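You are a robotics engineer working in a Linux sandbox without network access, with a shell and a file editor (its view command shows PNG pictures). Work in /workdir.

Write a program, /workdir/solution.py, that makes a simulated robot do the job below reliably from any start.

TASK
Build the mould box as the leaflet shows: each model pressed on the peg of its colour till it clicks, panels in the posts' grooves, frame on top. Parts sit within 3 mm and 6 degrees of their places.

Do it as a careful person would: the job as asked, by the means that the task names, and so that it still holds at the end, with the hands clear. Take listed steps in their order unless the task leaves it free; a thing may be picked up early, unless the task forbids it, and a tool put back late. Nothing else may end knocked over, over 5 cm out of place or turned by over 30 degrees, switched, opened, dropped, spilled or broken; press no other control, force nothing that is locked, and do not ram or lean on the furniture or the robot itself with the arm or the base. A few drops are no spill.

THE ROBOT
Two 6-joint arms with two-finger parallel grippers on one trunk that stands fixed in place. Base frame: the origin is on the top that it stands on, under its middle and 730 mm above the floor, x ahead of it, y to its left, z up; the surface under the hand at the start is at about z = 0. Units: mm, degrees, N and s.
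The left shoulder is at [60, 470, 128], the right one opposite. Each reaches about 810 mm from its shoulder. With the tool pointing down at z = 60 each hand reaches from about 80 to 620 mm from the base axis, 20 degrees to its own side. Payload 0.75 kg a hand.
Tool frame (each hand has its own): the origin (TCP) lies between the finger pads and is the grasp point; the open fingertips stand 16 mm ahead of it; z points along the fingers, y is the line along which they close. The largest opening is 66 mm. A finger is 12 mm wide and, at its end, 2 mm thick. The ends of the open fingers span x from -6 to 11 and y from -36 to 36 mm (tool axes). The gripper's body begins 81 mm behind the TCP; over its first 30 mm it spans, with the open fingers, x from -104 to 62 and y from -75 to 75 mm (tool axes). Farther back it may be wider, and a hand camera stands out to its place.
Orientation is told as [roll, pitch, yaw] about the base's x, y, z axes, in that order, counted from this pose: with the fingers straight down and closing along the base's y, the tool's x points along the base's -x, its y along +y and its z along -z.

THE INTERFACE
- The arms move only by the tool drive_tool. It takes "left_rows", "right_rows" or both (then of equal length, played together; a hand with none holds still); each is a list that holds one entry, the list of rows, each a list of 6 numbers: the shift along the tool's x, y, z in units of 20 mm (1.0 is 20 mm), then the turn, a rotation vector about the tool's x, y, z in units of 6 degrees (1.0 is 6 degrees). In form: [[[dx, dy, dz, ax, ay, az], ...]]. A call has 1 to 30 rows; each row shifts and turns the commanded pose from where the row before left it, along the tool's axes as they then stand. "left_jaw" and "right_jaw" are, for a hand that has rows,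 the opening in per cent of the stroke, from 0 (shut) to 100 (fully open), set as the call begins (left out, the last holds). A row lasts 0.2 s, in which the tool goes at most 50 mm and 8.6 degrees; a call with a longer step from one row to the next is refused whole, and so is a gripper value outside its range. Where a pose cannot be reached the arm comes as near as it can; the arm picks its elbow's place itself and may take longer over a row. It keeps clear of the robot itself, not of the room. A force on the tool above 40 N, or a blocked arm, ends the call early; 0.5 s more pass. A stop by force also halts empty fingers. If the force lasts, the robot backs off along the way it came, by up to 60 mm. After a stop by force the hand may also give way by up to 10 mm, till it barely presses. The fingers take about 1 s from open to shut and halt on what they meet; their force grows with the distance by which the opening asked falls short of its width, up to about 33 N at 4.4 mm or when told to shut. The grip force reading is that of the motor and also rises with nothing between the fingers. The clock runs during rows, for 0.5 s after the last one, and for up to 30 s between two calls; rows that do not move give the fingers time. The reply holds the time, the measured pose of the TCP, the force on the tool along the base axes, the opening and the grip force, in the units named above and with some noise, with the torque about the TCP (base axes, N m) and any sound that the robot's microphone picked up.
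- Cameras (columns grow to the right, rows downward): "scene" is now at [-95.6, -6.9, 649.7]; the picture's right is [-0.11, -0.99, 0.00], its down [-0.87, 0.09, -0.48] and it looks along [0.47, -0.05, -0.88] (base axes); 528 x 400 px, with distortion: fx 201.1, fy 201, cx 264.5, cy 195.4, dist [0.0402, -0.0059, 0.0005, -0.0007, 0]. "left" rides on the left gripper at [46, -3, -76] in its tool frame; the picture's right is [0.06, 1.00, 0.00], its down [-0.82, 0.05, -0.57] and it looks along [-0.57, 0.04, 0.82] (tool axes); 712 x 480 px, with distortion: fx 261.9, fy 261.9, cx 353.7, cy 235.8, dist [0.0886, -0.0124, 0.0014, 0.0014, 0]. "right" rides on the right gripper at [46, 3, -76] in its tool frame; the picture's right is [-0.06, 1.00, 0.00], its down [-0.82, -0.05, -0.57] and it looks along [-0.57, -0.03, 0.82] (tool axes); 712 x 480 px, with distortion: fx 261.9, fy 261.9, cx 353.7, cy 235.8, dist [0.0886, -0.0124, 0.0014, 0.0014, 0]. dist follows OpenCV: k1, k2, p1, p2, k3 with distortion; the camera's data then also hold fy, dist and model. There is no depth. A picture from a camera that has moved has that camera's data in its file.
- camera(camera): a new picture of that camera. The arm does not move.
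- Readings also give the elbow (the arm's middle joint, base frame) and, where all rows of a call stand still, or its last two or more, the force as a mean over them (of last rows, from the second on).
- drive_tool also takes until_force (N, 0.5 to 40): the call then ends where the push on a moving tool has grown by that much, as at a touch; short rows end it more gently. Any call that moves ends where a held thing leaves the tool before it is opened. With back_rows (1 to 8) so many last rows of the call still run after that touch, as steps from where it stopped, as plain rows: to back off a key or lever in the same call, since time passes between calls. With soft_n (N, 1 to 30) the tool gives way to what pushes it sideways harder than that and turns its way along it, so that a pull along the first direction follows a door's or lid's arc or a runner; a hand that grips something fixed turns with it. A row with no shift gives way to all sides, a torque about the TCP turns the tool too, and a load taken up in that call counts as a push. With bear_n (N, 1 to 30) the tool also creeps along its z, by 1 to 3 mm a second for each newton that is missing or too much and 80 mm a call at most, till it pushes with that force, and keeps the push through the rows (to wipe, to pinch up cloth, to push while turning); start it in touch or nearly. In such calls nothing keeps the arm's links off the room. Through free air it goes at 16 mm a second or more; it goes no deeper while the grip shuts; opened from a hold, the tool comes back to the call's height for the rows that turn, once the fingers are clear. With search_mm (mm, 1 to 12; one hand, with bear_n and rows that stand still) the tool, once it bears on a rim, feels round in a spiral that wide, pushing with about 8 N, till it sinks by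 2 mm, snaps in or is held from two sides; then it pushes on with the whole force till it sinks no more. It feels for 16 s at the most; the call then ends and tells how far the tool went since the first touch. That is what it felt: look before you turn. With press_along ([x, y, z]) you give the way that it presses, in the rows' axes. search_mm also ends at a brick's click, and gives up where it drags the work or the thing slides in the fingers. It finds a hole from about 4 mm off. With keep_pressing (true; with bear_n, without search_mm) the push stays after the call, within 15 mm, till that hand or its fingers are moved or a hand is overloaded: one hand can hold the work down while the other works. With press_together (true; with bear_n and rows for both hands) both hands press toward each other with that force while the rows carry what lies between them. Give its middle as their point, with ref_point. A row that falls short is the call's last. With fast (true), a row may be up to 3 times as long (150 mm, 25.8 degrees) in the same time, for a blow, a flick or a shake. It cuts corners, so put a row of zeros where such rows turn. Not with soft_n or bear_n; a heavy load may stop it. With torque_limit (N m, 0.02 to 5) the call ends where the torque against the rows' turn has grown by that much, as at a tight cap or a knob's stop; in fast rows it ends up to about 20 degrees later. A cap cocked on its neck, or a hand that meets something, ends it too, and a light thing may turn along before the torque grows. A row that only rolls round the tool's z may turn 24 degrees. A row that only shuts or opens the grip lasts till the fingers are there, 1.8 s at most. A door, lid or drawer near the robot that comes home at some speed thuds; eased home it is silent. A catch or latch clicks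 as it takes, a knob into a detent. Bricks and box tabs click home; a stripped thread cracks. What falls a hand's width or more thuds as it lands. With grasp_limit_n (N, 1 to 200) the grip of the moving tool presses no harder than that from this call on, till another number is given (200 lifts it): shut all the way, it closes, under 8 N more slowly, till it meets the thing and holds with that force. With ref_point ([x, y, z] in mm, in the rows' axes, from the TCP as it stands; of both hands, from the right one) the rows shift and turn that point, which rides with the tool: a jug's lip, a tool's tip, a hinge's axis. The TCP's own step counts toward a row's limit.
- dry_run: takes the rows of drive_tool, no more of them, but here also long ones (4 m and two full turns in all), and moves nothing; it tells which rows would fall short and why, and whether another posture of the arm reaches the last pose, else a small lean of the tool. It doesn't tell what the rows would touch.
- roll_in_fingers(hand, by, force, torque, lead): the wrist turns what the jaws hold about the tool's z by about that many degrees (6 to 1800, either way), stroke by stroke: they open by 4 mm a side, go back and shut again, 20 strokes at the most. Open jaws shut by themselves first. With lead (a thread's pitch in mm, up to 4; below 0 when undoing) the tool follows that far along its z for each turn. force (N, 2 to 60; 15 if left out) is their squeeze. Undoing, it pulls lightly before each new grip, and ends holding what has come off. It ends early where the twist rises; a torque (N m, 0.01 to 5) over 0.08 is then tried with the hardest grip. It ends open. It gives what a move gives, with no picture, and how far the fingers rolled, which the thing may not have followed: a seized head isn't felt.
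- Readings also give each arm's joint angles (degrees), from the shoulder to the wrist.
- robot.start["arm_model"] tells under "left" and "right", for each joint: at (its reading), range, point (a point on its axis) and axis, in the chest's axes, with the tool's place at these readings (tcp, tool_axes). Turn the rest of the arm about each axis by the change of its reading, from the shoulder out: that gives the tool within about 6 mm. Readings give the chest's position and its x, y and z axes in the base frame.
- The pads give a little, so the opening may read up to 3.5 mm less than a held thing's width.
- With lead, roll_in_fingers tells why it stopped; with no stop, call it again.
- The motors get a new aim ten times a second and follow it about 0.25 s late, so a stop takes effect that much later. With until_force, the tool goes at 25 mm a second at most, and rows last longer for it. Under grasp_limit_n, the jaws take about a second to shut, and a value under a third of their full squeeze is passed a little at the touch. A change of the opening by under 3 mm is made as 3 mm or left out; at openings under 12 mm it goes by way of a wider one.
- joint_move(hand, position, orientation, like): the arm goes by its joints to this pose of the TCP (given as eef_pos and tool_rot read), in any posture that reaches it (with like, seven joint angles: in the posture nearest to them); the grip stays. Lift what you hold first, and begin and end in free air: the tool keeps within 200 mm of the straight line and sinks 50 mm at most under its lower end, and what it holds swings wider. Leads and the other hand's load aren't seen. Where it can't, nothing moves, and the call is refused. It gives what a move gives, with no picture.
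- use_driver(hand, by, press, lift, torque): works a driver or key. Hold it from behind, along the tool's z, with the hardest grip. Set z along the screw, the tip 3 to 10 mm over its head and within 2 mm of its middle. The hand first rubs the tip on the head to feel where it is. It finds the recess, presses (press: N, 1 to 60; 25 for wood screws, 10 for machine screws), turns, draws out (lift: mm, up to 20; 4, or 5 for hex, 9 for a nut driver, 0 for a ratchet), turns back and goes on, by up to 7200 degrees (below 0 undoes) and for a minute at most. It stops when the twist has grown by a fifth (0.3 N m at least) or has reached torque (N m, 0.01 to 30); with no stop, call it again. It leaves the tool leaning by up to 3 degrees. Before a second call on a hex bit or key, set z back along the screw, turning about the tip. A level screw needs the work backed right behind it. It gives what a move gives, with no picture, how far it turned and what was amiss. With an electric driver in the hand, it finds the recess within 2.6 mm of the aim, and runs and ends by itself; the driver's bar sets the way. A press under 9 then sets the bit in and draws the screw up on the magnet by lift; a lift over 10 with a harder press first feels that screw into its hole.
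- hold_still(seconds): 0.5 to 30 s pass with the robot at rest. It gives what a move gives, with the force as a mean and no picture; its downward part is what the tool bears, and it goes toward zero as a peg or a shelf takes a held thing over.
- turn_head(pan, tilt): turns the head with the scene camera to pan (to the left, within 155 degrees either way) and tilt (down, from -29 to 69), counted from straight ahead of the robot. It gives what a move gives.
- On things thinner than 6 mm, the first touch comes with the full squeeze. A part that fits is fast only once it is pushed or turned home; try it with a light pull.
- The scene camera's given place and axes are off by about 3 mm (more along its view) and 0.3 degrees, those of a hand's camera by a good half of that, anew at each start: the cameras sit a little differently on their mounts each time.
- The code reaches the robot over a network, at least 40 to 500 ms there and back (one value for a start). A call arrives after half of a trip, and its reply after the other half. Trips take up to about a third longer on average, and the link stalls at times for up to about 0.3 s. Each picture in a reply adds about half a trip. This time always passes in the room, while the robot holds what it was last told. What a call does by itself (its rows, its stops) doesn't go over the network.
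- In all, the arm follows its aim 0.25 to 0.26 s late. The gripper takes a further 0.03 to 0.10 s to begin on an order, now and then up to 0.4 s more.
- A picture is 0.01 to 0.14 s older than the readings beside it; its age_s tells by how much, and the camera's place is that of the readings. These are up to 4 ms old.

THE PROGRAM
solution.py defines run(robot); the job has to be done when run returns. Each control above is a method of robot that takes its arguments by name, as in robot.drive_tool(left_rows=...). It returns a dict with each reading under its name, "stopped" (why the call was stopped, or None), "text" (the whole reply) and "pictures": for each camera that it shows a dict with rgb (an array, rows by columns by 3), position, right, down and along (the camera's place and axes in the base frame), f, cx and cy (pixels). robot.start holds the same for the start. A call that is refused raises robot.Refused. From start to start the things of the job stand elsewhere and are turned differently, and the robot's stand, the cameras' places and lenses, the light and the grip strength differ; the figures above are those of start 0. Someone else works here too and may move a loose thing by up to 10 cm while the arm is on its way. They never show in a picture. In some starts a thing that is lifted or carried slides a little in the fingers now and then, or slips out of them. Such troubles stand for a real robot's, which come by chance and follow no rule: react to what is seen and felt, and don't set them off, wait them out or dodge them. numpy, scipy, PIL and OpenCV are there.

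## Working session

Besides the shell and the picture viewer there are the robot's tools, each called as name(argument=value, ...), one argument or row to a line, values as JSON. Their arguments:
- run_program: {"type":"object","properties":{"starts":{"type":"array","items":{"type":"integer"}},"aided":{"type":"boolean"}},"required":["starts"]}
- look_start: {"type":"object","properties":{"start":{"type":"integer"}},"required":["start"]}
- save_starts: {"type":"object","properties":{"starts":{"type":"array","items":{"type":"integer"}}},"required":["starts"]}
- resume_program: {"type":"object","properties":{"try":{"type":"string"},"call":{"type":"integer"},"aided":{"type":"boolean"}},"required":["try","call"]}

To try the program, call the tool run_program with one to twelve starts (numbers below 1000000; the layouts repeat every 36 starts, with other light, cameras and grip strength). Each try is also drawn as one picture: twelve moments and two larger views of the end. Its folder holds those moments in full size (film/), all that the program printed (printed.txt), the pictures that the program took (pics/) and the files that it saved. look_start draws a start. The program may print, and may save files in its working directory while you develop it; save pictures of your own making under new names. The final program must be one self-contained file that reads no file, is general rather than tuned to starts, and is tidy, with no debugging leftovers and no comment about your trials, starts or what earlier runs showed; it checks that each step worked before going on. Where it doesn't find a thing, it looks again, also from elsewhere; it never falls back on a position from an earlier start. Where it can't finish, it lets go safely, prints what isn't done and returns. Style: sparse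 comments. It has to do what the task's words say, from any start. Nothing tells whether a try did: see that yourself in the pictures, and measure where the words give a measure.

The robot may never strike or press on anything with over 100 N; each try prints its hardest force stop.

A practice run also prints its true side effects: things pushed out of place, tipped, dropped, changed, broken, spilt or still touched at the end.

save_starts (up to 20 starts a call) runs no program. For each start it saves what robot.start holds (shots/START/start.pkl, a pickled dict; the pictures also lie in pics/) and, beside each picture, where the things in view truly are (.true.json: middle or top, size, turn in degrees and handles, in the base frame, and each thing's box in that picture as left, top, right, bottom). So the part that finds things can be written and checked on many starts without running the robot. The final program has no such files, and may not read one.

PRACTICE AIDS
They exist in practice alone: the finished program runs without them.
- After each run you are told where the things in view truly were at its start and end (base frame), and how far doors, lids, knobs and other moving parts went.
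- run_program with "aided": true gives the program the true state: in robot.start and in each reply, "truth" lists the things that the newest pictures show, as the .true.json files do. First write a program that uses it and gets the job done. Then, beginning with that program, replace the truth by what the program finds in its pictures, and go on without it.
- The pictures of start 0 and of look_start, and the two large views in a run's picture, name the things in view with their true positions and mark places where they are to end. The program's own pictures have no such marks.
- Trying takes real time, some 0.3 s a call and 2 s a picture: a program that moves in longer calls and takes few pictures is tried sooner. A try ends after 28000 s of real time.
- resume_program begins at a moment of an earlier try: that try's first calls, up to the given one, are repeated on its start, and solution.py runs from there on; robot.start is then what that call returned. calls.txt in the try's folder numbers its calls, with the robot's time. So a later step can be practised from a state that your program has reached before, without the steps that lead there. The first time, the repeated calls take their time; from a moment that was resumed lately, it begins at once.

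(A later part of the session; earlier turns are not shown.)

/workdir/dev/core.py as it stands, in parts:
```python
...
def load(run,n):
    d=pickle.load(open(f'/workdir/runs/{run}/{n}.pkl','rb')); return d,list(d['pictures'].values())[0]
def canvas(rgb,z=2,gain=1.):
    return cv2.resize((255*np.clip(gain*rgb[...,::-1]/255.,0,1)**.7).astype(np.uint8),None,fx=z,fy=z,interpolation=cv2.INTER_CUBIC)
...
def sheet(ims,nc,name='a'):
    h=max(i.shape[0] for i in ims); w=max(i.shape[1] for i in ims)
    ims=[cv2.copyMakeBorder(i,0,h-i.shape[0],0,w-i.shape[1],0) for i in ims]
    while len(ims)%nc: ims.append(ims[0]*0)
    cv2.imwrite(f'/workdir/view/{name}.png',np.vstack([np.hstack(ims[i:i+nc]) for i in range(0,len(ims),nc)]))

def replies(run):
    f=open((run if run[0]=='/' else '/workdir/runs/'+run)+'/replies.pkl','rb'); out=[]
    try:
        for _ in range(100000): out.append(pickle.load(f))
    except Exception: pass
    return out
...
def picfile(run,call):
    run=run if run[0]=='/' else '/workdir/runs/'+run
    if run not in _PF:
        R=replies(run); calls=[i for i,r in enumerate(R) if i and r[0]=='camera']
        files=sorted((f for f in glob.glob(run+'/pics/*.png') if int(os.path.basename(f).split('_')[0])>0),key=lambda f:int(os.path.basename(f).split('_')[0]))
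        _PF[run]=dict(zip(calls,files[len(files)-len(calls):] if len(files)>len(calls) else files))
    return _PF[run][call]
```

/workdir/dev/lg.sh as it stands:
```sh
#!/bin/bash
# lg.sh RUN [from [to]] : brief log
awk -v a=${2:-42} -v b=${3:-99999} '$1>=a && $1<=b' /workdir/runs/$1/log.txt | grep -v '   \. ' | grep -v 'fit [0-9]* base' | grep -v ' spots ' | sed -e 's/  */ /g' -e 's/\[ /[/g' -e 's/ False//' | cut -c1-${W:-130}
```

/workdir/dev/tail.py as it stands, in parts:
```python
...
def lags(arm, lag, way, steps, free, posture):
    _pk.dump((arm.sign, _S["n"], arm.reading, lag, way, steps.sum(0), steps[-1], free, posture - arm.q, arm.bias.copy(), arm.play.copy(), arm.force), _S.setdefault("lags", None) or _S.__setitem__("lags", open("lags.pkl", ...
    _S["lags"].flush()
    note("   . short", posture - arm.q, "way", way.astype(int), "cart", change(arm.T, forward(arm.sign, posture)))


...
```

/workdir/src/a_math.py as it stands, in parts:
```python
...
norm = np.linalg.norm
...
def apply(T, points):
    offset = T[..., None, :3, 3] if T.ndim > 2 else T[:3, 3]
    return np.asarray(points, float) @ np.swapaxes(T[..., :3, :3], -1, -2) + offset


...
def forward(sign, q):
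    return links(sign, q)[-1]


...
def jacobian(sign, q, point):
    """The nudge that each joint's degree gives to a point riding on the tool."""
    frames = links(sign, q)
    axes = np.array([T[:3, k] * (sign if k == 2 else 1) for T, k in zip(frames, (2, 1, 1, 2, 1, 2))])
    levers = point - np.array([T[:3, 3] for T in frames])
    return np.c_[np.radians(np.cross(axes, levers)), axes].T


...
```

```bash
cd /workdir/dev && cat fits.py core.py && python3 fits.py 017_start2 31 32 33 53 z=4 nc=2
```

```text
# fits.py RUN n1 n2 ... [z=zoom] [h=halfsize]: overlays of numbered fits
from core import *
a=[x for x in sys.argv[2:] if '=' not in x]; o=dict(z='2',h='0',nc='3',raw='0'); o.update(x.split('=') for x in sys.argv[2:] if '=' in x)
run=sys.argv[1] if sys.argv[1][0]=='/' else '/workdir/runs/'+sys.argv[1]; z=float(o['z']); ims=[]
for grp in a:
    im=None
    for k,n in enumerate(grp.split('+')):
        call,cam,name,share,uv=pickle.load(open(f'{run}/fit{int(n):03d}.pkl','rb'))
        if im is None:
            rgb=cv2.imread(picfile(run,call))[...,::-1]; im=canvas(rgb,z,215/np.percentile(rgb,98)); c=(uv.min(0)+uv.max(0))/2 if len(uv) else (356,240); title=f'{n} {name} {share:.2f}'
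        if o['raw']=='0': dots(im,uv,z,[(0,255,0),(255,0,255)][k%2],.9)
    if float(o['h']): im=crop(im,c,float(o['h']),z)
    cv2.putText(im,title,(4,16),0,.55,(0,255,255),1,cv2.LINE_AA); ims.append(im)
sheet(ims,min(int(o['nc']),len(ims)))
import glob,pickle,json,sys,os
def _load(parts='abc'):
    for f in sorted(glob.glob('/workdir/src/*.py')):
        if os.path.basename(f)[0] in parts: exec(compile(open(f).read(),f,'exec'),globals())
_load(os.environ.get('PARTS','abcdefgh'))
np.set_printoptions(precision=2,suppress=True,linewidth=170)
def load(run,n):
    d=pickle.load(open(f'/workdir/runs/{run}/{n}.pkl','rb')); return d,list(d['pictures'].values())[0]
def canvas(rgb,z=2,gain=1.):
    return cv2.resize((255*np.clip(gain*rgb[...,::-1]/255.,0,1)**.7).astype(np.uint8),None,fx=z,fy=z,interpolation=cv2.INTER_CUBIC)
def dots(im,uv,z=2,col=(0,255,0),r=1.):
    for u in (np.asarray(uv)+.5)*z-.5:
        if abs(u).max()<1e4: cv2.circle(im,tuple((u*16).astype(int)),int(16*r),col,-1,cv2.LINE_AA,4)
    return im
def crop(im,c,h,z):
    x,y=(np.array(c)*z).astype(int); h=int(h*z)
    p=cv2.copyMakeBorder(im,2*h,2*h,2*h,2*h,0); x=np.clip(x,-h,im.shape[1]+h-1); y=np.clip(y,-h,im.shape[0]+h-1)
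    return p[y+h:y+3*h,x+h:x+3*h].copy()
def sheet(ims,nc,name='a'):
    h=max(i.shape[0] for i in ims); w=max(i.shape[1] for i in ims)
    ims=[cv2.copyMakeBorder(i,0,h-i.shape[0],0,w-i.shape[1],0) for i in ims]
    while len(ims)%nc: ims.append(ims[0]*0)
    cv2.imwrite(f'/workdir/view/{name}.png',np.vstack([np.hstack(ims[i:i+nc]) for i in range(0,len(ims),nc)]))

def replies(run):
    f=open((run if run[0]=='/' else '/workdir/runs/'+run)+'/replies.pkl','rb'); out=[]
    try:
        for _ in range(100000): out.append(pickle.load(f))
    except Exception: pass
    return out
_PF={}
def picfile(run,call):
    run=run if run[0]=='/' else '/workdir/runs/'+run
    if run not in _PF:
        R=replies(run); calls=[i for i,r in enumerate(R) if i and r[0]=='camera']
        files=sorted((f for f in glob.glob(run+'/pics/*.png') if int(os.path.basename(f).split('_')[0])>0),key=lambda f:int(os.path.basename(f).split('_')[0]))
        _PF[run]=dict(zip(calls,files[len(files)-len(calls):] if len(files)>len(calls) else files))
    return _PF[run][call]
```

```bash
cd /workdir/dev && python3 fits.py 017_start2 31 32 33 53 z=4 h=90 nc=2
```

```text
(no output)
```

View /workdir/view/a.png

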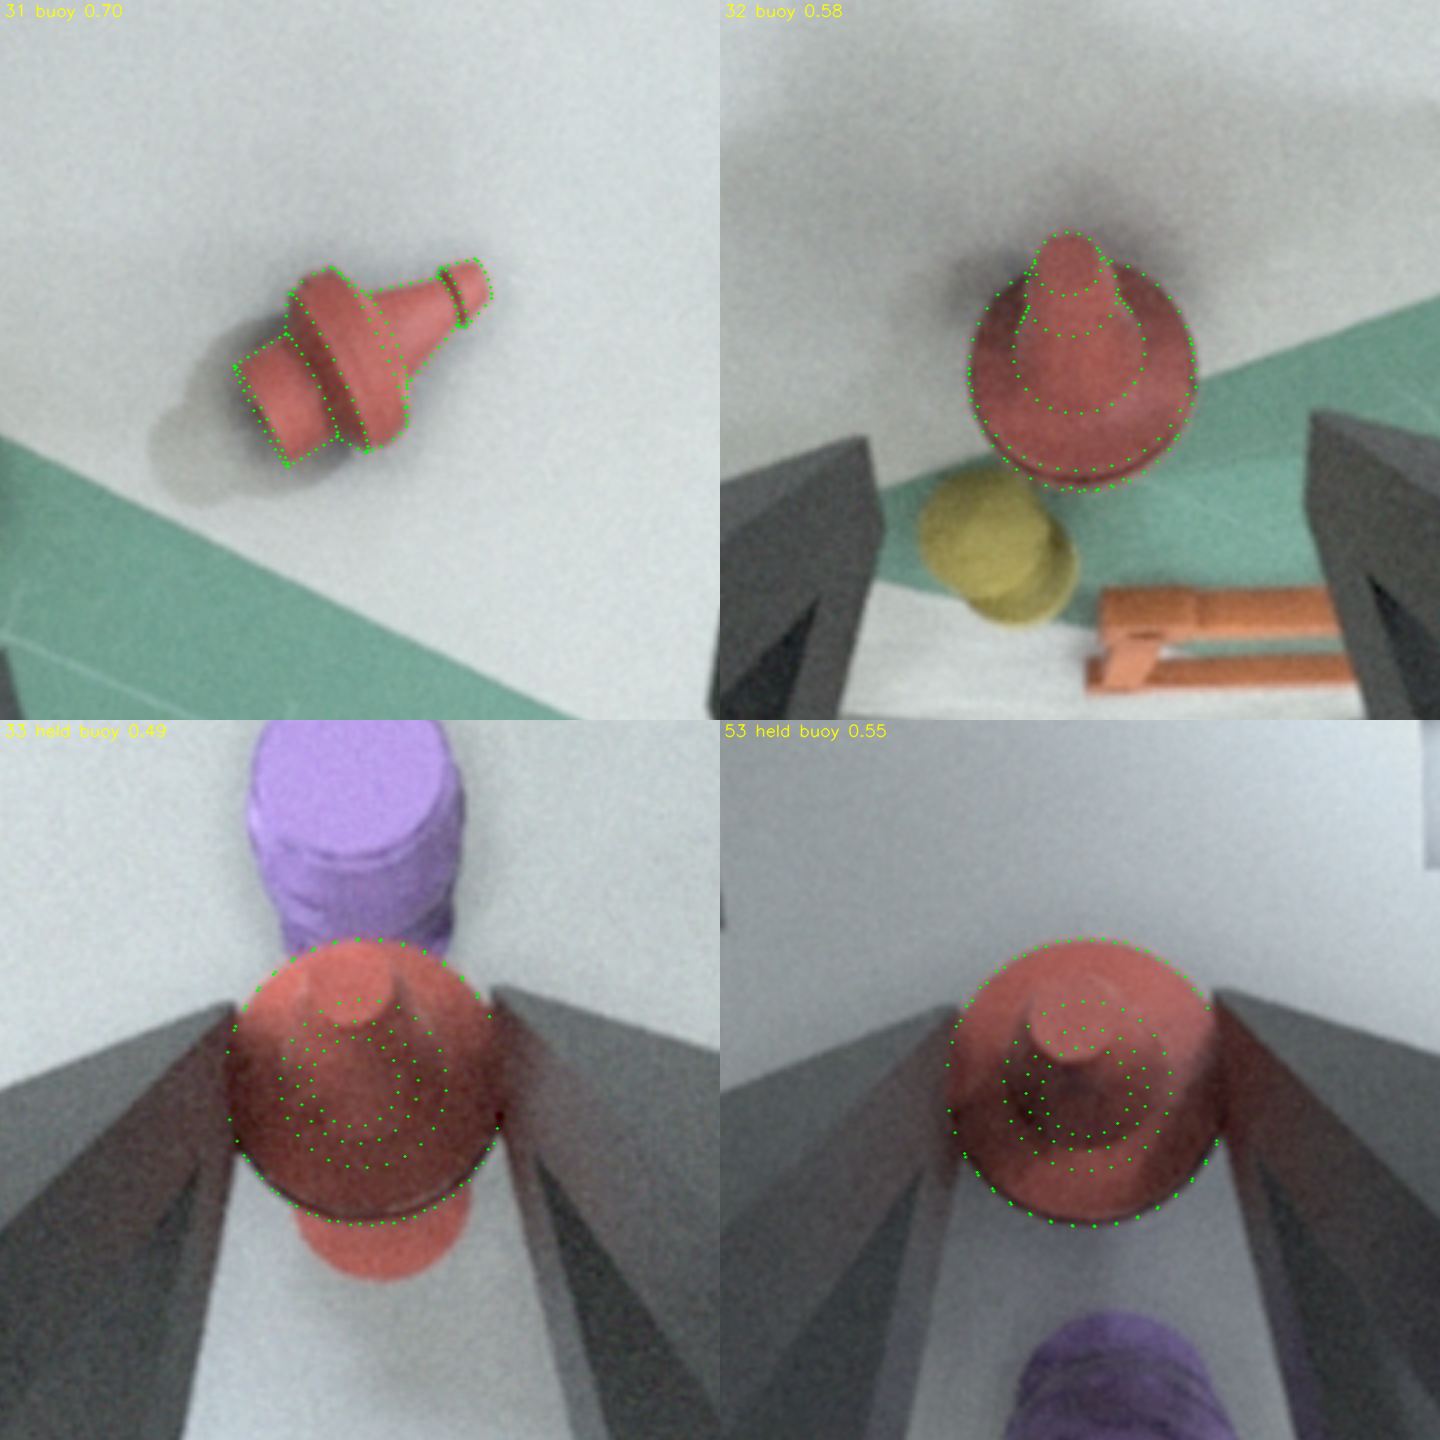

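```bash
cd /workdir && W=100 dev/lg.sh 017_start6 | grep -v 'calibration\|world\|fit [0-9]* held\|== ' | awk '/plan post/{f=1} f' | cut -d' ' -f2- | grep -v 'fit\|gripped' | head -170
```

```text
173 471.3 plan post 0.00 -1 3 [279.2 26.45 6. ] lean 0.29 0.00
185 499.9 line up [-2.18 1.24 16.93 -0.53 -0.47 -0.24]
188 504.3 line up [-0.07 -2.1 1.84 -0.56 0.1 0.38]
190 506.6 line up [0.43 1.37 -0.19 0.66 -0.29 0.05]
191 511.7 rubbed 1.20 -0.50 [2.27 -3.89 11.31 -0.64 -0.62 0.08] [0.4 0. -0.1]
192 517.3 rubbed 1.80 1.47 [0.3 -0.23 8.53 -0.02 -0.3 0.07] [-2.7 5.5 -2.9]
193 524.1 rubbed 2.40 3.20 [0.33 0.2 6.8 -0.11 -0.22 0.09] [-4.1 7.2 -2.9]
194 525.7 rubbed 1.60 3.98 [0.41 -0.02 6.02 -0.2 -0.27 -0.14] [1.3 -3.3 3.7]
195 527.5 lowered [-0.05 0.25 -1.72 0.27 -0.03 -0.01] [-3.7 4.8 -1.1]
196 527.5 seen [0.57 0.09 -1.79 0.06 0.02 -0.28]
197 530.0 bear 5 [-0.13 -0.04 -1.69 -0.04 -0.14 -0.25] [-3.2 6.7 0.9]
199 531.6 seen [0.3 -0.33 -1.77 -0.1 0.02 -0.01]
205 545.5 plan post 0.09 -1 0 [250.19 -68.68 6. ] lean 0.03 0.00
214 568.1 line up [0.62 -0.64 15.96 -0.37 -0.19 -0.14]
216 571.0 line up [0.36 -0.28 2.34 -0.22 -0.02 -0.32]
217 576.5 rubbed 1.20 2.04 [0.04 -0.21 7.96 -0.12 -0.06 -0.28] [-3.6 9. -2.9]
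218 578.0 rubbed 1.80 1.98 [0.3 -0.57 8.02 -0.28 -0.12 -0.16] [2. -4.3 3.2]
219 584.9 rubbed 2.40 -0.50 [1.07 -0.71 16.32 -0.81 -0.31 -0.09] [-4.3 13.1 -1.3]
220 590.3 rubbed 1.60 0.81 [-1.38 -1.06 9.19 -0.86 -0.12 -0.25] [-0.8 -0.6 -1.1]
221 596.4 rubbed 2.00 -0.10 [1.58 -0.35 10.1 -1.04 -0.62 -0.14] [3.4 -9.8 2.4]
223 598.0 line up [2.72 -1.36 3.3 -1.02 -0.57 0.13]
225 600.6 line up [0.2 0.82 0.94 -0.68 0. 0.02]
226 605.9 rubbed 1.20 4.42 [-0.15 0.99 5.58 -0.75 0.25 -0.09] [-3.4 7.3 -3.5]
227 607.7 lowered [0.2 -0.14 4.13 -1.22 0.22 -0.39] [-5.5 11. -2.9]
228 607.7 seen [0.36 0.12 5.09 -1.48 0.24 -0.17]
229 610.1 bear 5 [-0.26 -0.38 1.02 -1.35 0.38 -0.25] [-2.9 6.6 -4.5]
231 611.8 seen [-0.07 -0.3 2.89 -1.72 0.35 -0.34]
238 627.7 plan post 0.38 -1 2 [415.1 -18.32 6. ] lean 15.00 15.00
250 654.6 line up [1.53 -0.47 10.82 -0.12 0.71 -0.82]
252 657.2 line up [-0.11 -0.28 1.27 0. 0.72 0.39]
253 662.4 rubbed 1.20 -0.50 [0.71 -0.21 11.36 0.15 0.44 -0.33] [-6.7 11. -3.1]
254 668.0 rubbed 1.80 1.23 [-0.64 -0.89 8.77 -0.1 0.59 0.74] [6.1 -8.5 1.9]
255 674.9 rubbed 2.40 1.55 [-0.06 -0.67 8.45 0.19 0.09 0.2 ] [4.1 -5.6 0.9]
256 679.9 rubbed 1.60 1.81 [0.12 -0.39 8.19 0.46 -0.14 -0.74] [-5.8 8.7 -3.4]
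257 685.9 rubbed 2.00 1.08 [-0.1 -1.54 8.92 0.27 -0.28 -0.39] [-0.8 1.3 -1.3]
259 687.5 line up [-0.38 -2.2 2.44 0.13 -0.47 -0.4 ]
264 695.0 line up [-0.16 -0.31 -0.11 0.96 -1.59 0.26]
265 700.3 rubbed 1.20 1.55 [-0.17 -0.82 8.45 1.08 -1.83 -0.83] [9. -13.1 6.6]
266 705.7 rubbed 1.80 5.08 [0.29 0.16 4.92 -1.06 1.45 -0.31] [4.3 -6.5 -1. ]
267 707.4 lowered [-0.25 0.05 -1.09 -0.97 1.26 -0.6 ] [5.5 -5.8 0.2]
268 707.4 seen [-0.11 0.61 -1.04 -0.42 1.47 -0.15]
269 710.0 bear 5 [-0.43 0.69 -1.23 -0.32 1.32 -0.2 ] [6.3 -7.3 5. ]
271 711.5 seen [-0.04 0.69 -0.89 -0.29 1.27 -0.25]
277 723.9 plan post 2.62 -1 1 [381.92 -112.64 6. ] lean 42.23 42.00
279 731.9 !! TROUBLE Trouble the post has moved
279 731.9 plan post 2.61 1 1 [381.92 -112.64 6. ] lean 42.06 42.00
293 772.5 line up [0.89 -0.78 17. -0.65 1.24 -1.1 ]
295 775.5 line up [-0.19 0. -0.18 -1.38 1.49 -0.96]
296 780.9 rubbed 1.20 1.66 [0.73 -0.16 8.34 -0.79 1.06 -0.54] [0.6 -0.1 -1.8]
297 786.2 rubbed 1.80 4.09 [0.8 -0.45 5.91 -0.31 2.2 -0.63] [-0.4 -2.5 -2.7]
298 788.0 lowered [0.34 0.01 0.79 -0.86 1.77 -0.55] [1.1 1.4 -0.2]
299 788.0 seen [0.08 -0.31 0.97 -0.02 1.15 -1.19]
300 790.5 bear 5 [0.75 -0.33 -0.52 -0.39 1.39 -0.06] [0.5 -1.7 2.9]
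302 792.0 seen [-0.28 -0.02 0.03 0.33 1.04 0.11]
305 796.4 plan long panel 0.00 -1 1 [344.27 4.7 16. ] lean 0.00 0.00
315 824.4 line up [-4.15 0.65 13.95 1.07 0.72 1.4 ]
317 827.3 line up [0.1 0.54 -0.77 0.82 0.56 0.17]
318 832.8 rubbed 1.20 4.02 [0.88 0.29 47.98 0.78 0.4 -0.01] [-4.6 7.3 -4. ]
319 836.0 lowered [0.14 -0.07 -0.25 0.31 0.01 0.06] [-1. 4. -0.8]
320 836.0 seen [0.9 -0.25 1.1 1.02 2.35 0.03]
321 838.6 bear 5 [0.03 -0.56 0.86 0.95 2.44 0.11] [2.6 -4.6 4.7]
323 840.2 seen [0.71 -0.38 1.1 0.15 0.54 -0.03]
326 844.6 plan long panel 1.49 -1 0 [316.36 -90. 16. ] lean 29.94 30.00
336 870.8 line up [-1.31 0.52 22.87 1.11 1.8 0.12]
340 877.1 line up [0.23 0.05 0.41 0.5 0.25 0.19]
341 882.8 rubbed 1.20 0.32 [-1.61 -0.82 51.68 0.31 0.38 0.13] [2.5 -9.1 1.1]
342 888.2 rubbed 1.80 -0.50 [0.16 -1.83 52.54 -0.42 1.99 -0.12] [1.6 -8.7 1.8]
343 895.0 rubbed 2.40 0.37 [-0.73 0.17 51.63 0.07 2.03 -0.01] [1.2 -5.2 0.9]
344 900.0 rubbed 1.60 0.71 [-0.27 -1.7 51.29 -0.41 1.74 -0.09] [2.4 -7.8 1.3]
345 906.1 rubbed 2.00 1.68 [-0.69 -0.43 50.32 -0.08 1.65 -0.01] [1.4 -3.5 -0.8]
347 907.7 line up [-1.21 -0.16 1.32 -0.17 1.76 0.06]
349 910.4 line up [-1.17 0.04 -0.72 0.18 0.13 0.19]
350 916.0 rubbed 1.20 1.92 [0.43 -0.24 50.08 0.08 -0.51 -0.14] [1.3 -1.9 -0.7]
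351 921.5 rubbed 1.80 2.97 [0.56 0.04 49.03 -0.35 1.27 -0.11] [2.1 -5.5 0.7]
352 923.0 rubbed 2.40 3.68 [0.54 -0.41 48.32 -0.5 1.27 -0.15] [-0.2 0.2 -1. ]
353 926.2 lowered [1.23 -6.59 25.57 -2.28 -1.41 -0.55] [-0.4 -4.4 16.9]
354 926.2 seen [3.57 -8.29 22.3 -4.44 -4.19 -0.2 ]
355 929.0 bear 5 [1.79 -6.84 23.69 -3.56 -4.28 -0.56] [0.9 0.5 4.4]
356 930.5 bear 10 [0.7 -5.53 23.5 -3.28 -4.37 -0.48] [1.7 -7. 10.5]
357 932.1 bear 15 [-4.58 3.48 5.74 -0.98 -3.12 0. ] [0.6 0.9 0.9]
358 933.6 bear 20 [-2.99 5.89 2.57 -1. -3.12 0.56] [9.7 -20.7 12.8]
359 935.1 bear 25 [-6.45 10.85 -5.97 -0.19 -2.62 1.14] [4.8 -8.8 12. ]
361 936.7 seen [1.81 -0.31 5.75 1.45 3.07 1.58]
364 941.7 plan short panel 0.15 -1 0 [263.93 -11.93 16. ] lean 0.46 0.00
373 965.5 line up [-2.32 -0.18 17.1 -0.06 0.84 -0.21]
375 968.8 line up [0.08 0.4 1.81 -0.1 0.12 0.16]
376 974.5 rubbed 1.20 1.38 [-0.01 0.24 50.62 -0.23 0.07 0.06] [-2.9 7.5 -3.9]
377 980.0 rubbed 1.80 4.39 [-0.26 -0.51 47.61 -0.43 0.01 -0.08] [3.3 -9.8 3.1]
378 983.2 lowered [-0.47 -0.38 0.11 0.05 0.32 -0.22] [0.6 -2.8 0.3]
379 983.2 seen [-0.65 -0.91 0.11 0.79 0.45 -0.43]
380 986.0 bear 5 [-0.7 0.02 -0.17 0.88 0.26 -0.23] [0.3 0.2 2.3]
382 987.5 seen [-0.47 0.03 1.59 0.88 0.62 -0.38]
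385 992.0 plan short panel 3.03 -1 1 [395.87 -60.05 16. ] lean 29.97 30.00
396 1018.1 line up [-1.03 -1.37 10.11 1.06 0.21 -0.07]
400 1024.2 line up [0.58 -1.41 0.4 0.79 0.24 -0.84]
401 1029.9 rubbed 1.20 1.64 [-0.39 -0.58 50.36 1.29 0.8 -0.15] [-5.7 5.5 -2.6]
402 1035.2 rubbed 1.80 0.87 [0.69 -0.94 51.13 1.93 -0.34 0.06] [12.4 -11.6 7. ]
403 1042.1 rubbed 2.40 -0.50 [0.1 -1.24 55.07 1.73 -0.72 -0.33] [3.4 -3.9 2. ]
404 1047.3 rubbed 1.60 -0.50 [1.11 -0.2 53.67 1.73 -0.87 0.04] [2.9 -2.9 1.5]
405 1053.6 rubbed 2.00 1.42 [-0.48 -1.22 50.58 1.67 -0.7 0. ] [7.3 -7.7 1.5]
407 1055.1 line up [-0.25 -2.38 -0.15 0.58 -0.56 0.38]
411 1061.1 line up [0.15 -0.65 -1.46 0.71 -0.29 -0.03]
412 1066.8 rubbed 1.20 -0.06 [0.78 -0.89 52.06 0.78 -0.51 0.08] [4.3 -4.8 1. ]
413 1072.2 rubbed 1.80 -0.50 [0.17 -0.42 53.44 0.58 -0.54 -0.16] [-3.3 4.9 -2. ]
415 1079.9 rubbed 2.40 -0.50 [0.93 -0.58 55.03 0.52 -0.76 0.21] [4.9 -5.5 3.1]
416 1085.1 rubbed 1.60 0.93 [-0.72 -0.34 51.07 0.72 -0.84 -0.08] [-7.7 9. -2.8]
417 1091.2 rubbed 2.00 1.80 [0.47 -0.62 50.2 0.36 -0.81 0.32] [-2.9 3.7 -0.4]
419 1092.7 line up [0.02 0.51 -3.63 0.46 -0.89 0.46]
420 1098.0 rubbed 1.20 2.87 [-1.52 0.28 49.13 0.88 -2.02 -0.01] [-6.9 8.3 -4.3]
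421 1099.5 rubbed 1.80 3.63 [-0.14 -1.46 48.37 0.25 -2.3 0.1 ] [11.1 -10.2 6.7]
422 1102.7 lowered [5.93 0.13 15.63 -1.73 -0.65 0.75] [0.5 1.9 7.7]
423 1102.7 !! TROUBLE Lost the base isn't where it was
426 1112.1 plan short panel 2.29 -1 1 [396.09 -60.42 16. ] lean 0.82 30.00
428 1125.7 line up [-6.09 -18.08 15.22 -18.68 6.71 -0.22]
428 1125.7 !! TROUBLE Trouble out of the left arm's reach
428 1125.7 plan short panel 5.91 -1 None [130. -80. 0.] lean 35.37 15.00
435 1144.9 set down [-2.34 -3.85 6.1 -1.23 -0.47 -0.07] [-3.6 12.1 0.8]
439 1149.7 plan short panel 0.87 1 1 [395.4 -59.42 16. ] lean 0.05 0.00
454 1191.9 line up [2.6 -2.82 14.86 -1.78 -0.13 -0.68]
457 1196.7 line up [0.08 0.66 -0.42 -0.92 0.46 0.06]
458 1202.3 rubbed 1.20 -0.50 [1.17 2.15 54.43 -0.56 0.07 0.09] [6.6 8.4 2.7]
459 1207.9 rubbed 1.80 -0.50 [0.07 1.64 52.7 -0.69 0.14 0.16] [0.4 -0.2 -0.9]
460 1214.8 rubbed 2.40 -0.43 [-1.06 -1.39 52.43 -1.15 0.13 0.2 ] [-6.9 -8.5 -4.1]
```

```bash
cd /workdir/dev && grep -n 'fit' ../runs/017_start6/log.txt | awk '$2==349||$2==354||$2==419||$2==423' | cut -c1-150; python3 - <<'E'
from core import *
ims=[]
for c in (349,354,419,423):
    rgb=cv2.imread(picfile('017_start6',c))[...,::-1]; ims.append(canvas(rgb,1.1,215/np.percentile(rgb,98)))
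sheet(ims,2)
E
```

```text
807: 349  910.4 fit 146 held long panel 0.81 692 [22.61  0.36 40.29] [ 0.18  0.02 -0.14 -0.   -0.01 -0.01]
808: 349  910.4 fit 147 base 0.62 2322 [333.21 -42.7   15.38] [ 0.38  0.2  -0.62 -0.36  0.07 -0.01]
823: 354  926.2 fit 148 held long panel 0.67 676 [23.32 -0.28 42.4 ] [ 2.87 -0.28  0.97  0.35 -3.03 -0.29]
824: 354  926.2 fit 149 base 0.63 2354 [331.93 -42.38  17.11] [-1.28  0.32  1.11  0.35  0.16 -0.24]
986: 419 1092.7 fit 176 held short panel 0.74 775 [-17.59   0.19  43.51] [ 0.08  0.    0.    0.07 -0.11  0.06]
987: 419 1092.7 fit 177 base 0.64 2732 [330.24 -36.67  18.43] [ 0.8  -0.68  2.43 -0.14  0.16 -0.08]
999: 423 1102.7 fit 178 held short panel 0.55 772 [-17.16   0.45  41.14] [-0.28 -0.27 -2.65 -0.68  0.93 -0.04]
1000: 423 1102.7 fit 179 base 0.35 2936 [329.75 -37.02  18.05] [-0.49 -0.35  2.05  0.11 -0.37 -0.36]
```

View /workdir/view/a.png

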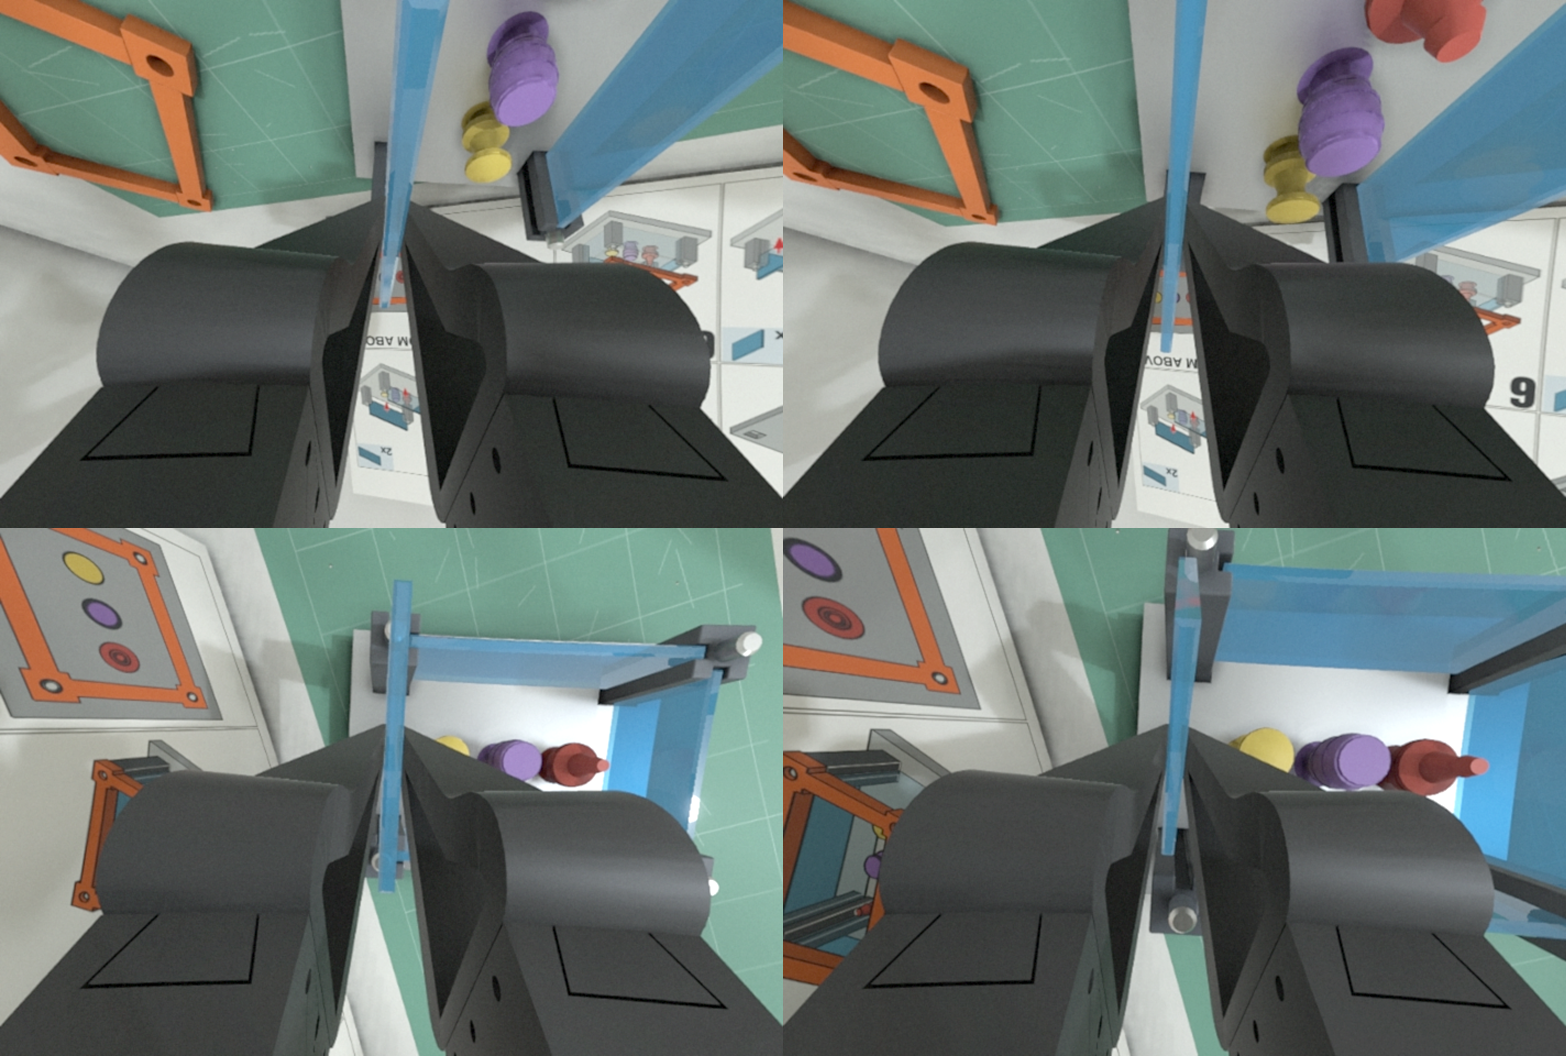

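```bash
cd /workdir/dev && python3 - <<'E'
from core import *
R=replies('017_start6')
for c in (349,354,361,419,423):
    print(c)
    for t in R[c][2]['truth']:
        if any(k in t['name'] for k in ('post','panel','base')): print('  ',{k:v for k,v in t.items() if k not in('box','boxes')})
E
awk '$1>=352 && $1<=359' ../runs/017_start6/log.txt | grep '   \. ' | cut -c1-200;  awk '$1>=421 && $1<=422' ../runs/017_start6/log.txt | grep '   \. ' | cut -c1-200
```

```text
349
   {'name': 'mould base', 'centre': [332.0, -45.0, 12.0], 'size': [190.0, 150.0, 23.0], 'yaw': -19.0, 'tilt': 0, 'foot_top_z': [0.0, 23.0]}
   {'name': 'corner post', 'centre': [415.0, -21.0, 42.0], 'size': [22.0, 22.0, 71.0], 'yaw': -19.0, 'tilt': 0, 'foot_top_z': [6.0, 77.0]}
   {'name': 'corner post', 'centre': [282.0, 25.0, 42.0], 'size': [22.0, 22.0, 71.0], 'yaw': 71.0, 'tilt': 0, 'foot_top_z': [6.0, 77.0]}
   {'name': 'corner post', 'centre': [382.0, -115.0, 42.0], 'size': [22.0, 22.0, 71.0], 'yaw': -19.0, 'tilt': 0, 'foot_top_z': [6.0, 77.0]}
   {'name': 'corner post', 'centre': [249.0, -69.0, 42.0], 'size': [22.0, 22.0, 71.0], 'yaw': 161.0, 'tilt': 0, 'foot_top_z': [6.0, 77.0]}
   {'name': 'short side panel', 'centre': [264.0, 211.0, 34.0], 'size': [87.0, 5.0, 52.0], 'yaw': -88.0, 'tilt': 0, 'foot_top_z': [8.0, 60.0]}
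   {'name': 'short side panel', 'centre': [300.0, 213.0, 34.0], 'size': [87.0, 5.0, 52.0], 'yaw': -88.0, 'tilt': 0, 'foot_top_z': [8.0, 60.0]}
   {'name': 'long side panel', 'centre': [315.0, -92.0, 94.0], 'size': [127.0, 5.0, 52.0], 'yaw': 161.0, 'tilt': 2, 'foot_top_z': [66.0, 122.0]}
   {'name': 'long side panel', 'centre': [349.0, 2.0, 42.0], 'size': [127.0, 5.0, 52.0], 'yaw': -19.0, 'tilt': 0, 'foot_top_z': [16.0, 68.0]}
354
   {'name': 'mould base', 'centre': [332.0, -45.0, 12.0], 'size': [190.0, 150.0, 23.0], 'yaw': -19.0, 'tilt': 0, 'foot_top_z': [0.0, 23.0]}
   {'name': 'corner post', 'centre': [415.0, -21.0, 42.0], 'size': [22.0, 22.0, 71.0], 'yaw': -19.0, 'tilt': 0, 'foot_top_z': [6.0, 77.0]}
   {'name': 'corner post', 'centre': [282.0, 25.0, 42.0], 'size': [22.0, 22.0, 71.0], 'yaw': 71.0, 'tilt': 0, 'foot_top_z': [6.0, 77.0]}
   {'name': 'corner post', 'centre': [386.0, -119.0, 43.0], 'size': [22.0, 22.0, 71.0], 'yaw': -19.0, 'tilt': 11, 'foot_top_z': [6.0, 80.0]}
   {'name': 'corner post', 'centre': [249.0, -69.0, 42.0], 'size': [22.0, 22.0, 71.0], 'yaw': 161.0, 'tilt': 2, 'foot_top_z': [6.0, 78.0]}
   {'name': 'short side panel', 'centre': [264.0, 211.0, 34.0], 'size': [87.0, 5.0, 52.0], 'yaw': -88.0, 'tilt': 0, 'foot_top_z': [8.0, 60.0]}
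   {'name': 'short side panel', 'centre': [300.0, 213.0, 34.0], 'size': [87.0, 5.0, 52.0], 'yaw': -88.0, 'tilt': 0, 'foot_top_z': [8.0, 60.0]}
   {'name': 'long side panel', 'centre': [321.0, -99.0, 66.0], 'size': [127.0, 5.0, 52.0], 'yaw': 162.0, 'tilt': 26, 'foot_top_z': [15.0, 117.0]}
   {'name': 'long side panel', 'centre': [349.0, 2.0, 42.0], 'size': [127.0, 5.0, 52.0], 'yaw': -19.0, 'tilt': 0, 'foot_top_z': [16.0, 68.0]}
361
   {'name': 'mould base', 'centre': [330.0, -39.0, 12.0], 'size': [190.0, 150.0, 23.0], 'yaw': -20.0, 'tilt': 0, 'foot_top_z': [0.0, 23.0]}
   {'name': 'corner post', 'centre': [413.0, -16.0, 42.0], 'size': [22.0, 22.0, 71.0], 'yaw': -20.0, 'tilt': 0, 'foot_top_z': [6.0, 77.0]}
   {'name': 'corner post', 'centre': [281.0, 32.0, 42.0], 'size': [22.0, 22.0, 71.0], 'yaw': 70.0, 'tilt': 0, 'foot_top_z': [6.0, 77.0]}
   {'name': 'corner post', 'centre': [380.0, -108.0, 42.0], 'size': [22.0, 22.0, 71.0], 'yaw': -20.0, 'tilt': 2, 'foot_top_z': [6.0, 78.0]}
   {'name': 'corner post', 'centre': [247.0, -61.0, 42.0], 'size': [22.0, 22.0, 71.0], 'yaw': 160.0, 'tilt': 1, 'foot_top_z': [6.0, 77.0]}
   {'name': 'short side panel', 'centre': [264.0, 211.0, 34.0], 'size': [87.0, 5.0, 52.0], 'yaw': -88.0, 'tilt': 0, 'foot_top_z': [8.0, 60.0]}
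   {'name': 'short side panel', 'centre': [300.0, 213.0, 34.0], 'size': [87.0, 5.0, 52.0], 'yaw': -88.0, 'tilt': 0, 'foot_top_z': [8.0, 60.0]}
   {'name': 'long side panel', 'centre': [313.0, -84.0, 45.0], 'size': [127.0, 5.0, 52.0], 'yaw': 161.0, 'tilt': 1, 'foot_top_z': [18.0, 71.0]}
   {'name': 'long side panel', 'centre': [347.0, 8.0, 42.0], 'size': [127.0, 5.0, 52.0], 'yaw': -20.0, 'tilt': 0, 'foot_top_z': [16.0, 68.0]}
419
   {'name': 'mould base', 'centre': [330.0, -39.0, 12.0], 'size': [190.0, 150.0, 23.0], 'yaw': -20.0, 'tilt': 0, 'foot_top_z': [0.0, 23.0]}
   {'name': 'corner post', 'centre': [413.0, -16.0, 42.0], 'size': [22.0, 22.0, 71.0], 'yaw': -20.0, 'tilt': 0, 'foot_top_z': [6.0, 77.0]}
   {'name': 'corner post', 'centre': [281.0, 33.0, 42.0], 'size': [22.0, 22.0, 71.0], 'yaw': 70.0, 'tilt': 0, 'foot_top_z': [6.0, 77.0]}
   {'name': 'corner post', 'centre': [379.0, -110.0, 42.0], 'size': [22.0, 22.0, 71.0], 'yaw': -20.0, 'tilt': 0, 'foot_top_z': [6.0, 77.0]}
   {'name': 'corner post', 'centre': [247.0, -62.0, 42.0], 'size': [22.0, 22.0, 71.0], 'yaw': 160.0, 'tilt': 0, 'foot_top_z': [6.0, 77.0]}
   {'name': 'short side panel', 'centre': [395.0, -62.0, 95.0], 'size': [87.0, 5.0, 52.0], 'yaw': -109.0, 'tilt': 1, 'foot_top_z': [68.0, 121.0]}
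   {'name': 'short side panel', 'centre': [264.0, -14.0, 42.0], 'size': [87.0, 5.0, 52.0], 'yaw': -110.0, 'tilt': 0, 'foot_top_z': [16.0, 68.0]}
   {'name': 'long side panel', 'centre': [313.0, -86.0, 42.0], 'size': [127.0, 5.0, 52.0], 'yaw': 160.0, 'tilt': 0, 'foot_top_z': [16.0, 68.0]}
   {'name': 'long side panel', 'centre': [347.0, 8.0, 42.0], 'size': [127.0, 5.0, 52.0], 'yaw': -20.0, 'tilt': 0, 'foot_top_z': [16.0, 68.0]}
423
   {'name': 'mould base', 'centre': [330.0, -39.0, 12.0], 'size': [190.0, 150.0, 23.0], 'yaw': -20.0, 'tilt': 0, 'foot_top_z': [0.0, 23.0]}
   {'name': 'corner post', 'centre': [414.0, -12.0, 43.0], 'size': [22.0, 22.0, 71.0], 'yaw': -20.0, 'tilt': 6, 'foot_top_z': [6.0, 79.0]}
   {'name': 'corner post', 'centre': [282.0, 34.0, 42.0], 'size': [22.0, 22.0, 71.0], 'yaw': 70.0, 'tilt': 4, 'foot_top_z': [6.0, 78.0]}
   {'name': 'corner post', 'centre': [378.0, -114.0, 43.0], 'size': [22.0, 22.0, 71.0], 'yaw': -20.0, 'tilt': 10, 'foot_top_z': [6.0, 80.0]}
   {'name': 'corner post', 'centre': [246.0, -65.0, 43.0], 'size': [22.0, 22.0, 71.0], 'yaw': 160.0, 'tilt': 7, 'foot_top_z': [6.0, 79.0]}
   {'name': 'short side panel', 'centre': [399.0, -69.0, 64.0], 'size': [87.0, 5.0, 52.0], 'yaw': -110.0, 'tilt': 45, 'foot_top_z': [15.0, 113.0]}
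   {'name': 'short side panel', 'centre': [264.0, -14.0, 42.0], 'size': [87.0, 5.0, 52.0], 'yaw': -110.0, 'tilt': 0, 'foot_top_z': [16.0, 68.0]}
   {'name': 'long side panel', 'centre': [311.0, -89.0, 42.0], 'size': [127.0, 5.0, 52.0], 'yaw': 160.0, 'tilt': 8, 'foot_top_z': [16.0, 68.0]}
   {'name': 'long side panel', 'centre': [347.0, 11.0, 42.0], 'size': [127.0, 5.0, 52.0], 'yaw': -19.0, 'tilt': 5, 'foot_top_z': [16.0, 68.0]}
 352  923.0    . l 4 [316.1 -88.9 110.2] F [-0.2  0.2 -1. ] w 4.00 
 352  923.0    . short [ 0.01  0.02  0.33  0.01 -0.2   0.27] way [ 0  0  1  0 -1  1] cart [-0.35  0.4  -2.1   0.02  0.12  0.14]
 353  926.2    . l 12 [315.2 -94.   87.2] F [-0.4 -4.4 16.9] w 4.30 
 353  926.2    . short [-0.28  2.17  0.43  0.69  0.04  0.12] way [ 1  1  1 -1 -1  1] cart [ -0.11   4.73 -26.92   2.28   1.41   0.55]
 355  929.0    . l 4 [315.3 -93.5  87.5] F [0.9 0.5 4.4] w 4.00 
 355  929.0    . short [-0.02  0.12 -0.13  0.16 -0.05  0.13] way [ 0  1  1 -1 -1  1] cart [-0.1  -0.52 -0.71 -0.16  0.18  0.14]
 356  930.5    . l 4 [314.1 -92.4  87.3] F [ 1.7 -7.  10.5] w 4.00 
 356  930.5    . short [-0.15  0.14 -0.19  0.18 -0.31 -0.15] way [ 0  1  1 -1 -1  1] cart [ 1.16 -1.07 -0.31 -0.28  0.08 -0.1 ]
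 357  932.1    . l 4 [309.9 -85.4  69.7] F [0.6 0.9 0.9] w 4.00 
 357  932.1    . short [-0.12 -0.77 -1.17 -0.63 -0.78 -0.14] way [ 0  1  1 -1 -1  1] cart [ 4.26 -7.04 17.09 -2.29 -1.25 -0.53]
 358  933.6    . l 4 [311.5 -83.   66.5] F [  9.7 -20.7  12.8] w 5.00 
 358  933.6    . short [ 0.17  0.11 -0.73  0.28  0.37 -0.76] way [ 0  1  1 -1 -1  1] cart [-1.58 -2.41  2.69  0.03 -0.01 -0.56]
 359  935.1    . l 4 [308.4 -78.7  58. ] F [ 4.8 -8.8 12. ] w 4.70 
 359  935.1    . short [-0.17 -0.09 -1.15 -0.02 -0.05 -0.87] way [ 0  1  1 -1 -1  1] cart [ 3.04 -4.26  8.01 -0.79 -0.51 -0.6 ]
 421 1099.5    . l 4 [397.  -55.2 113.1] F [ 11.1 -10.2   6.7] w 4.00 
 421 1099.5    . short [ 0.06  0.2  -0.19 -0.47  0.34  0.25] way [ 0  0  1 -1 -1 -1] cart [ 0.07  0.97 -1.97  0.58 -0.04  0.02]
 422 1102.7    . l 12 [404.2 -53.4  80.1] F [0.5 1.9 7.7] w 4.00 
 422 1102.7    . short [ 0.64  1.8  -0.67 -0.77  0.54  0.28] way [-1  1  1  1 -1 -1] cart [ -5.31  -1.56 -16.93   1.73   0.65  -0.75]
```

```bash
cd /workdir/dev && cat > st1.py <<'E'
from core import *
rows=[]
for run in sys.argv[1:]:
    f=open(f'/workdir/runs/{run}/lags.pkl','rb')
    try:
        for _ in range(5000):
            sign,n,reading,lag,way,tot,last,free,short,bias,play,force=pickle.load(f)
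            if not free or n<42: continue
            T=forward(sign,reading); p=apply(T,[(0,0,30)])[0]; J=jacobian(sign,reading,p)
            r=p[:2]-(60,-470*sign); r/=norm(r); e=J@short; mv=J@tot
            rows.append([norm(mv[:3]),e[:2]@r,e[1]*r[0]-e[0]*r[1],e[2],*short,*way,*tot,mv[2]])
    except EOFError: pass
A=np.array(rows)
def rs(x): return np.round([np.median(x),1.48*np.median(abs(x-np.median(x))),x.std()],2)
for lo,hi in((0,2),(2,5),(5,12),(12,30),(30,60),(60,2000)):
    k=(A[:,0]>=lo)&(A[:,0]<hi); print(lo,hi,k.sum(),'rad',rs(A[k,1]),'tan',rs(A[k,2]),'z',rs(A[k,3]))
k0=A[:,0]<30
for j in range(6):
    for name,k in(('still',k0&(A[:,10+j]==0)),('moved',k0&(A[:,10+j]!=0))):
        s=np.where(A[k,10+j]==0,1,A[k,10+j]); print(j,name,k.sum(),rs(A[k,4+j]*s) if k.sum() else '')
for lo,hi in((0,.3),(.3,.8),(.8,2),(2,5)):
  for sg in (1,-1):
    k=k0&(A[:,11]==sg)&(abs(A[:,17])>=lo)&(abs(A[:,17])<hi); print('shoulder',sg,lo,hi,k.sum(),rs(A[k,5]*sg) if k.sum() else '')
E
python3 st1.py 017_start1 017_start2 017_start6 017_start13
```

```text
0 2 119 rad [-0.25  0.59  0.57] tan [-0.02  0.76  0.71] z [-0.23  0.48  0.51]
2 5 68 rad [-0.3   0.75  0.8 ] tan [0.11 0.8  0.93] z [-0.43  0.74  1.37]
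5 12 63 rad [-0.11  0.82  0.85] tan [0.1  0.67 0.86] z [-0.28  1.39  1.93]
12 30 93 rad [0.01 0.75 0.97] tan [0.05 0.67 0.82] z [-0.53  1.27  1.73]
30 60 34 rad [0.08 0.9  1.23] tan [0.07 0.79 0.75] z [0.59 1.36 2.3 ]
60 2000 92 rad [0.14 0.98 1.1 ] tan [0.21 0.98 1.13] z [-0.3   1.98  2.16]
0 still 217 [0.   0.04 0.08]
0 moved 126 [0.08 0.12 0.17]
1 still 220 [0.02 0.03 0.06]
1 moved 123 [0.02 0.22 0.29]
2 still 228 [0.   0.06 0.11]
2 moved 115 [0.06 0.24 0.28]
3 still 110 [-0.    0.12  0.2 ]
3 moved 233 [0.1  0.26 0.42]
4 still 85 [0.01 0.12 0.13]
4 moved 258 [0.05 0.18 0.2 ]
5 still 99 [-0.    0.18  0.36]
5 moved 244 [0.13 0.33 0.46]
shoulder 1 0 0.3 1 [-0.22  0.    0.  ]
shoulder -1 0 0.3 0 
shoulder 1 0.3 0.8 3 [0.16 0.21 0.15]
shoulder -1 0.3 0.8 21 [0.14 0.27 0.23]
shoulder 1 0.8 2 25 [0.04 0.15 0.24]
shoulder -1 0.8 2 7 [0.12 0.12 0.23]
shoulder 1 2 5 38 [0.01 0.18 0.21]
shoulder -1 2 5 18 [0.01 0.25 0.36]
```

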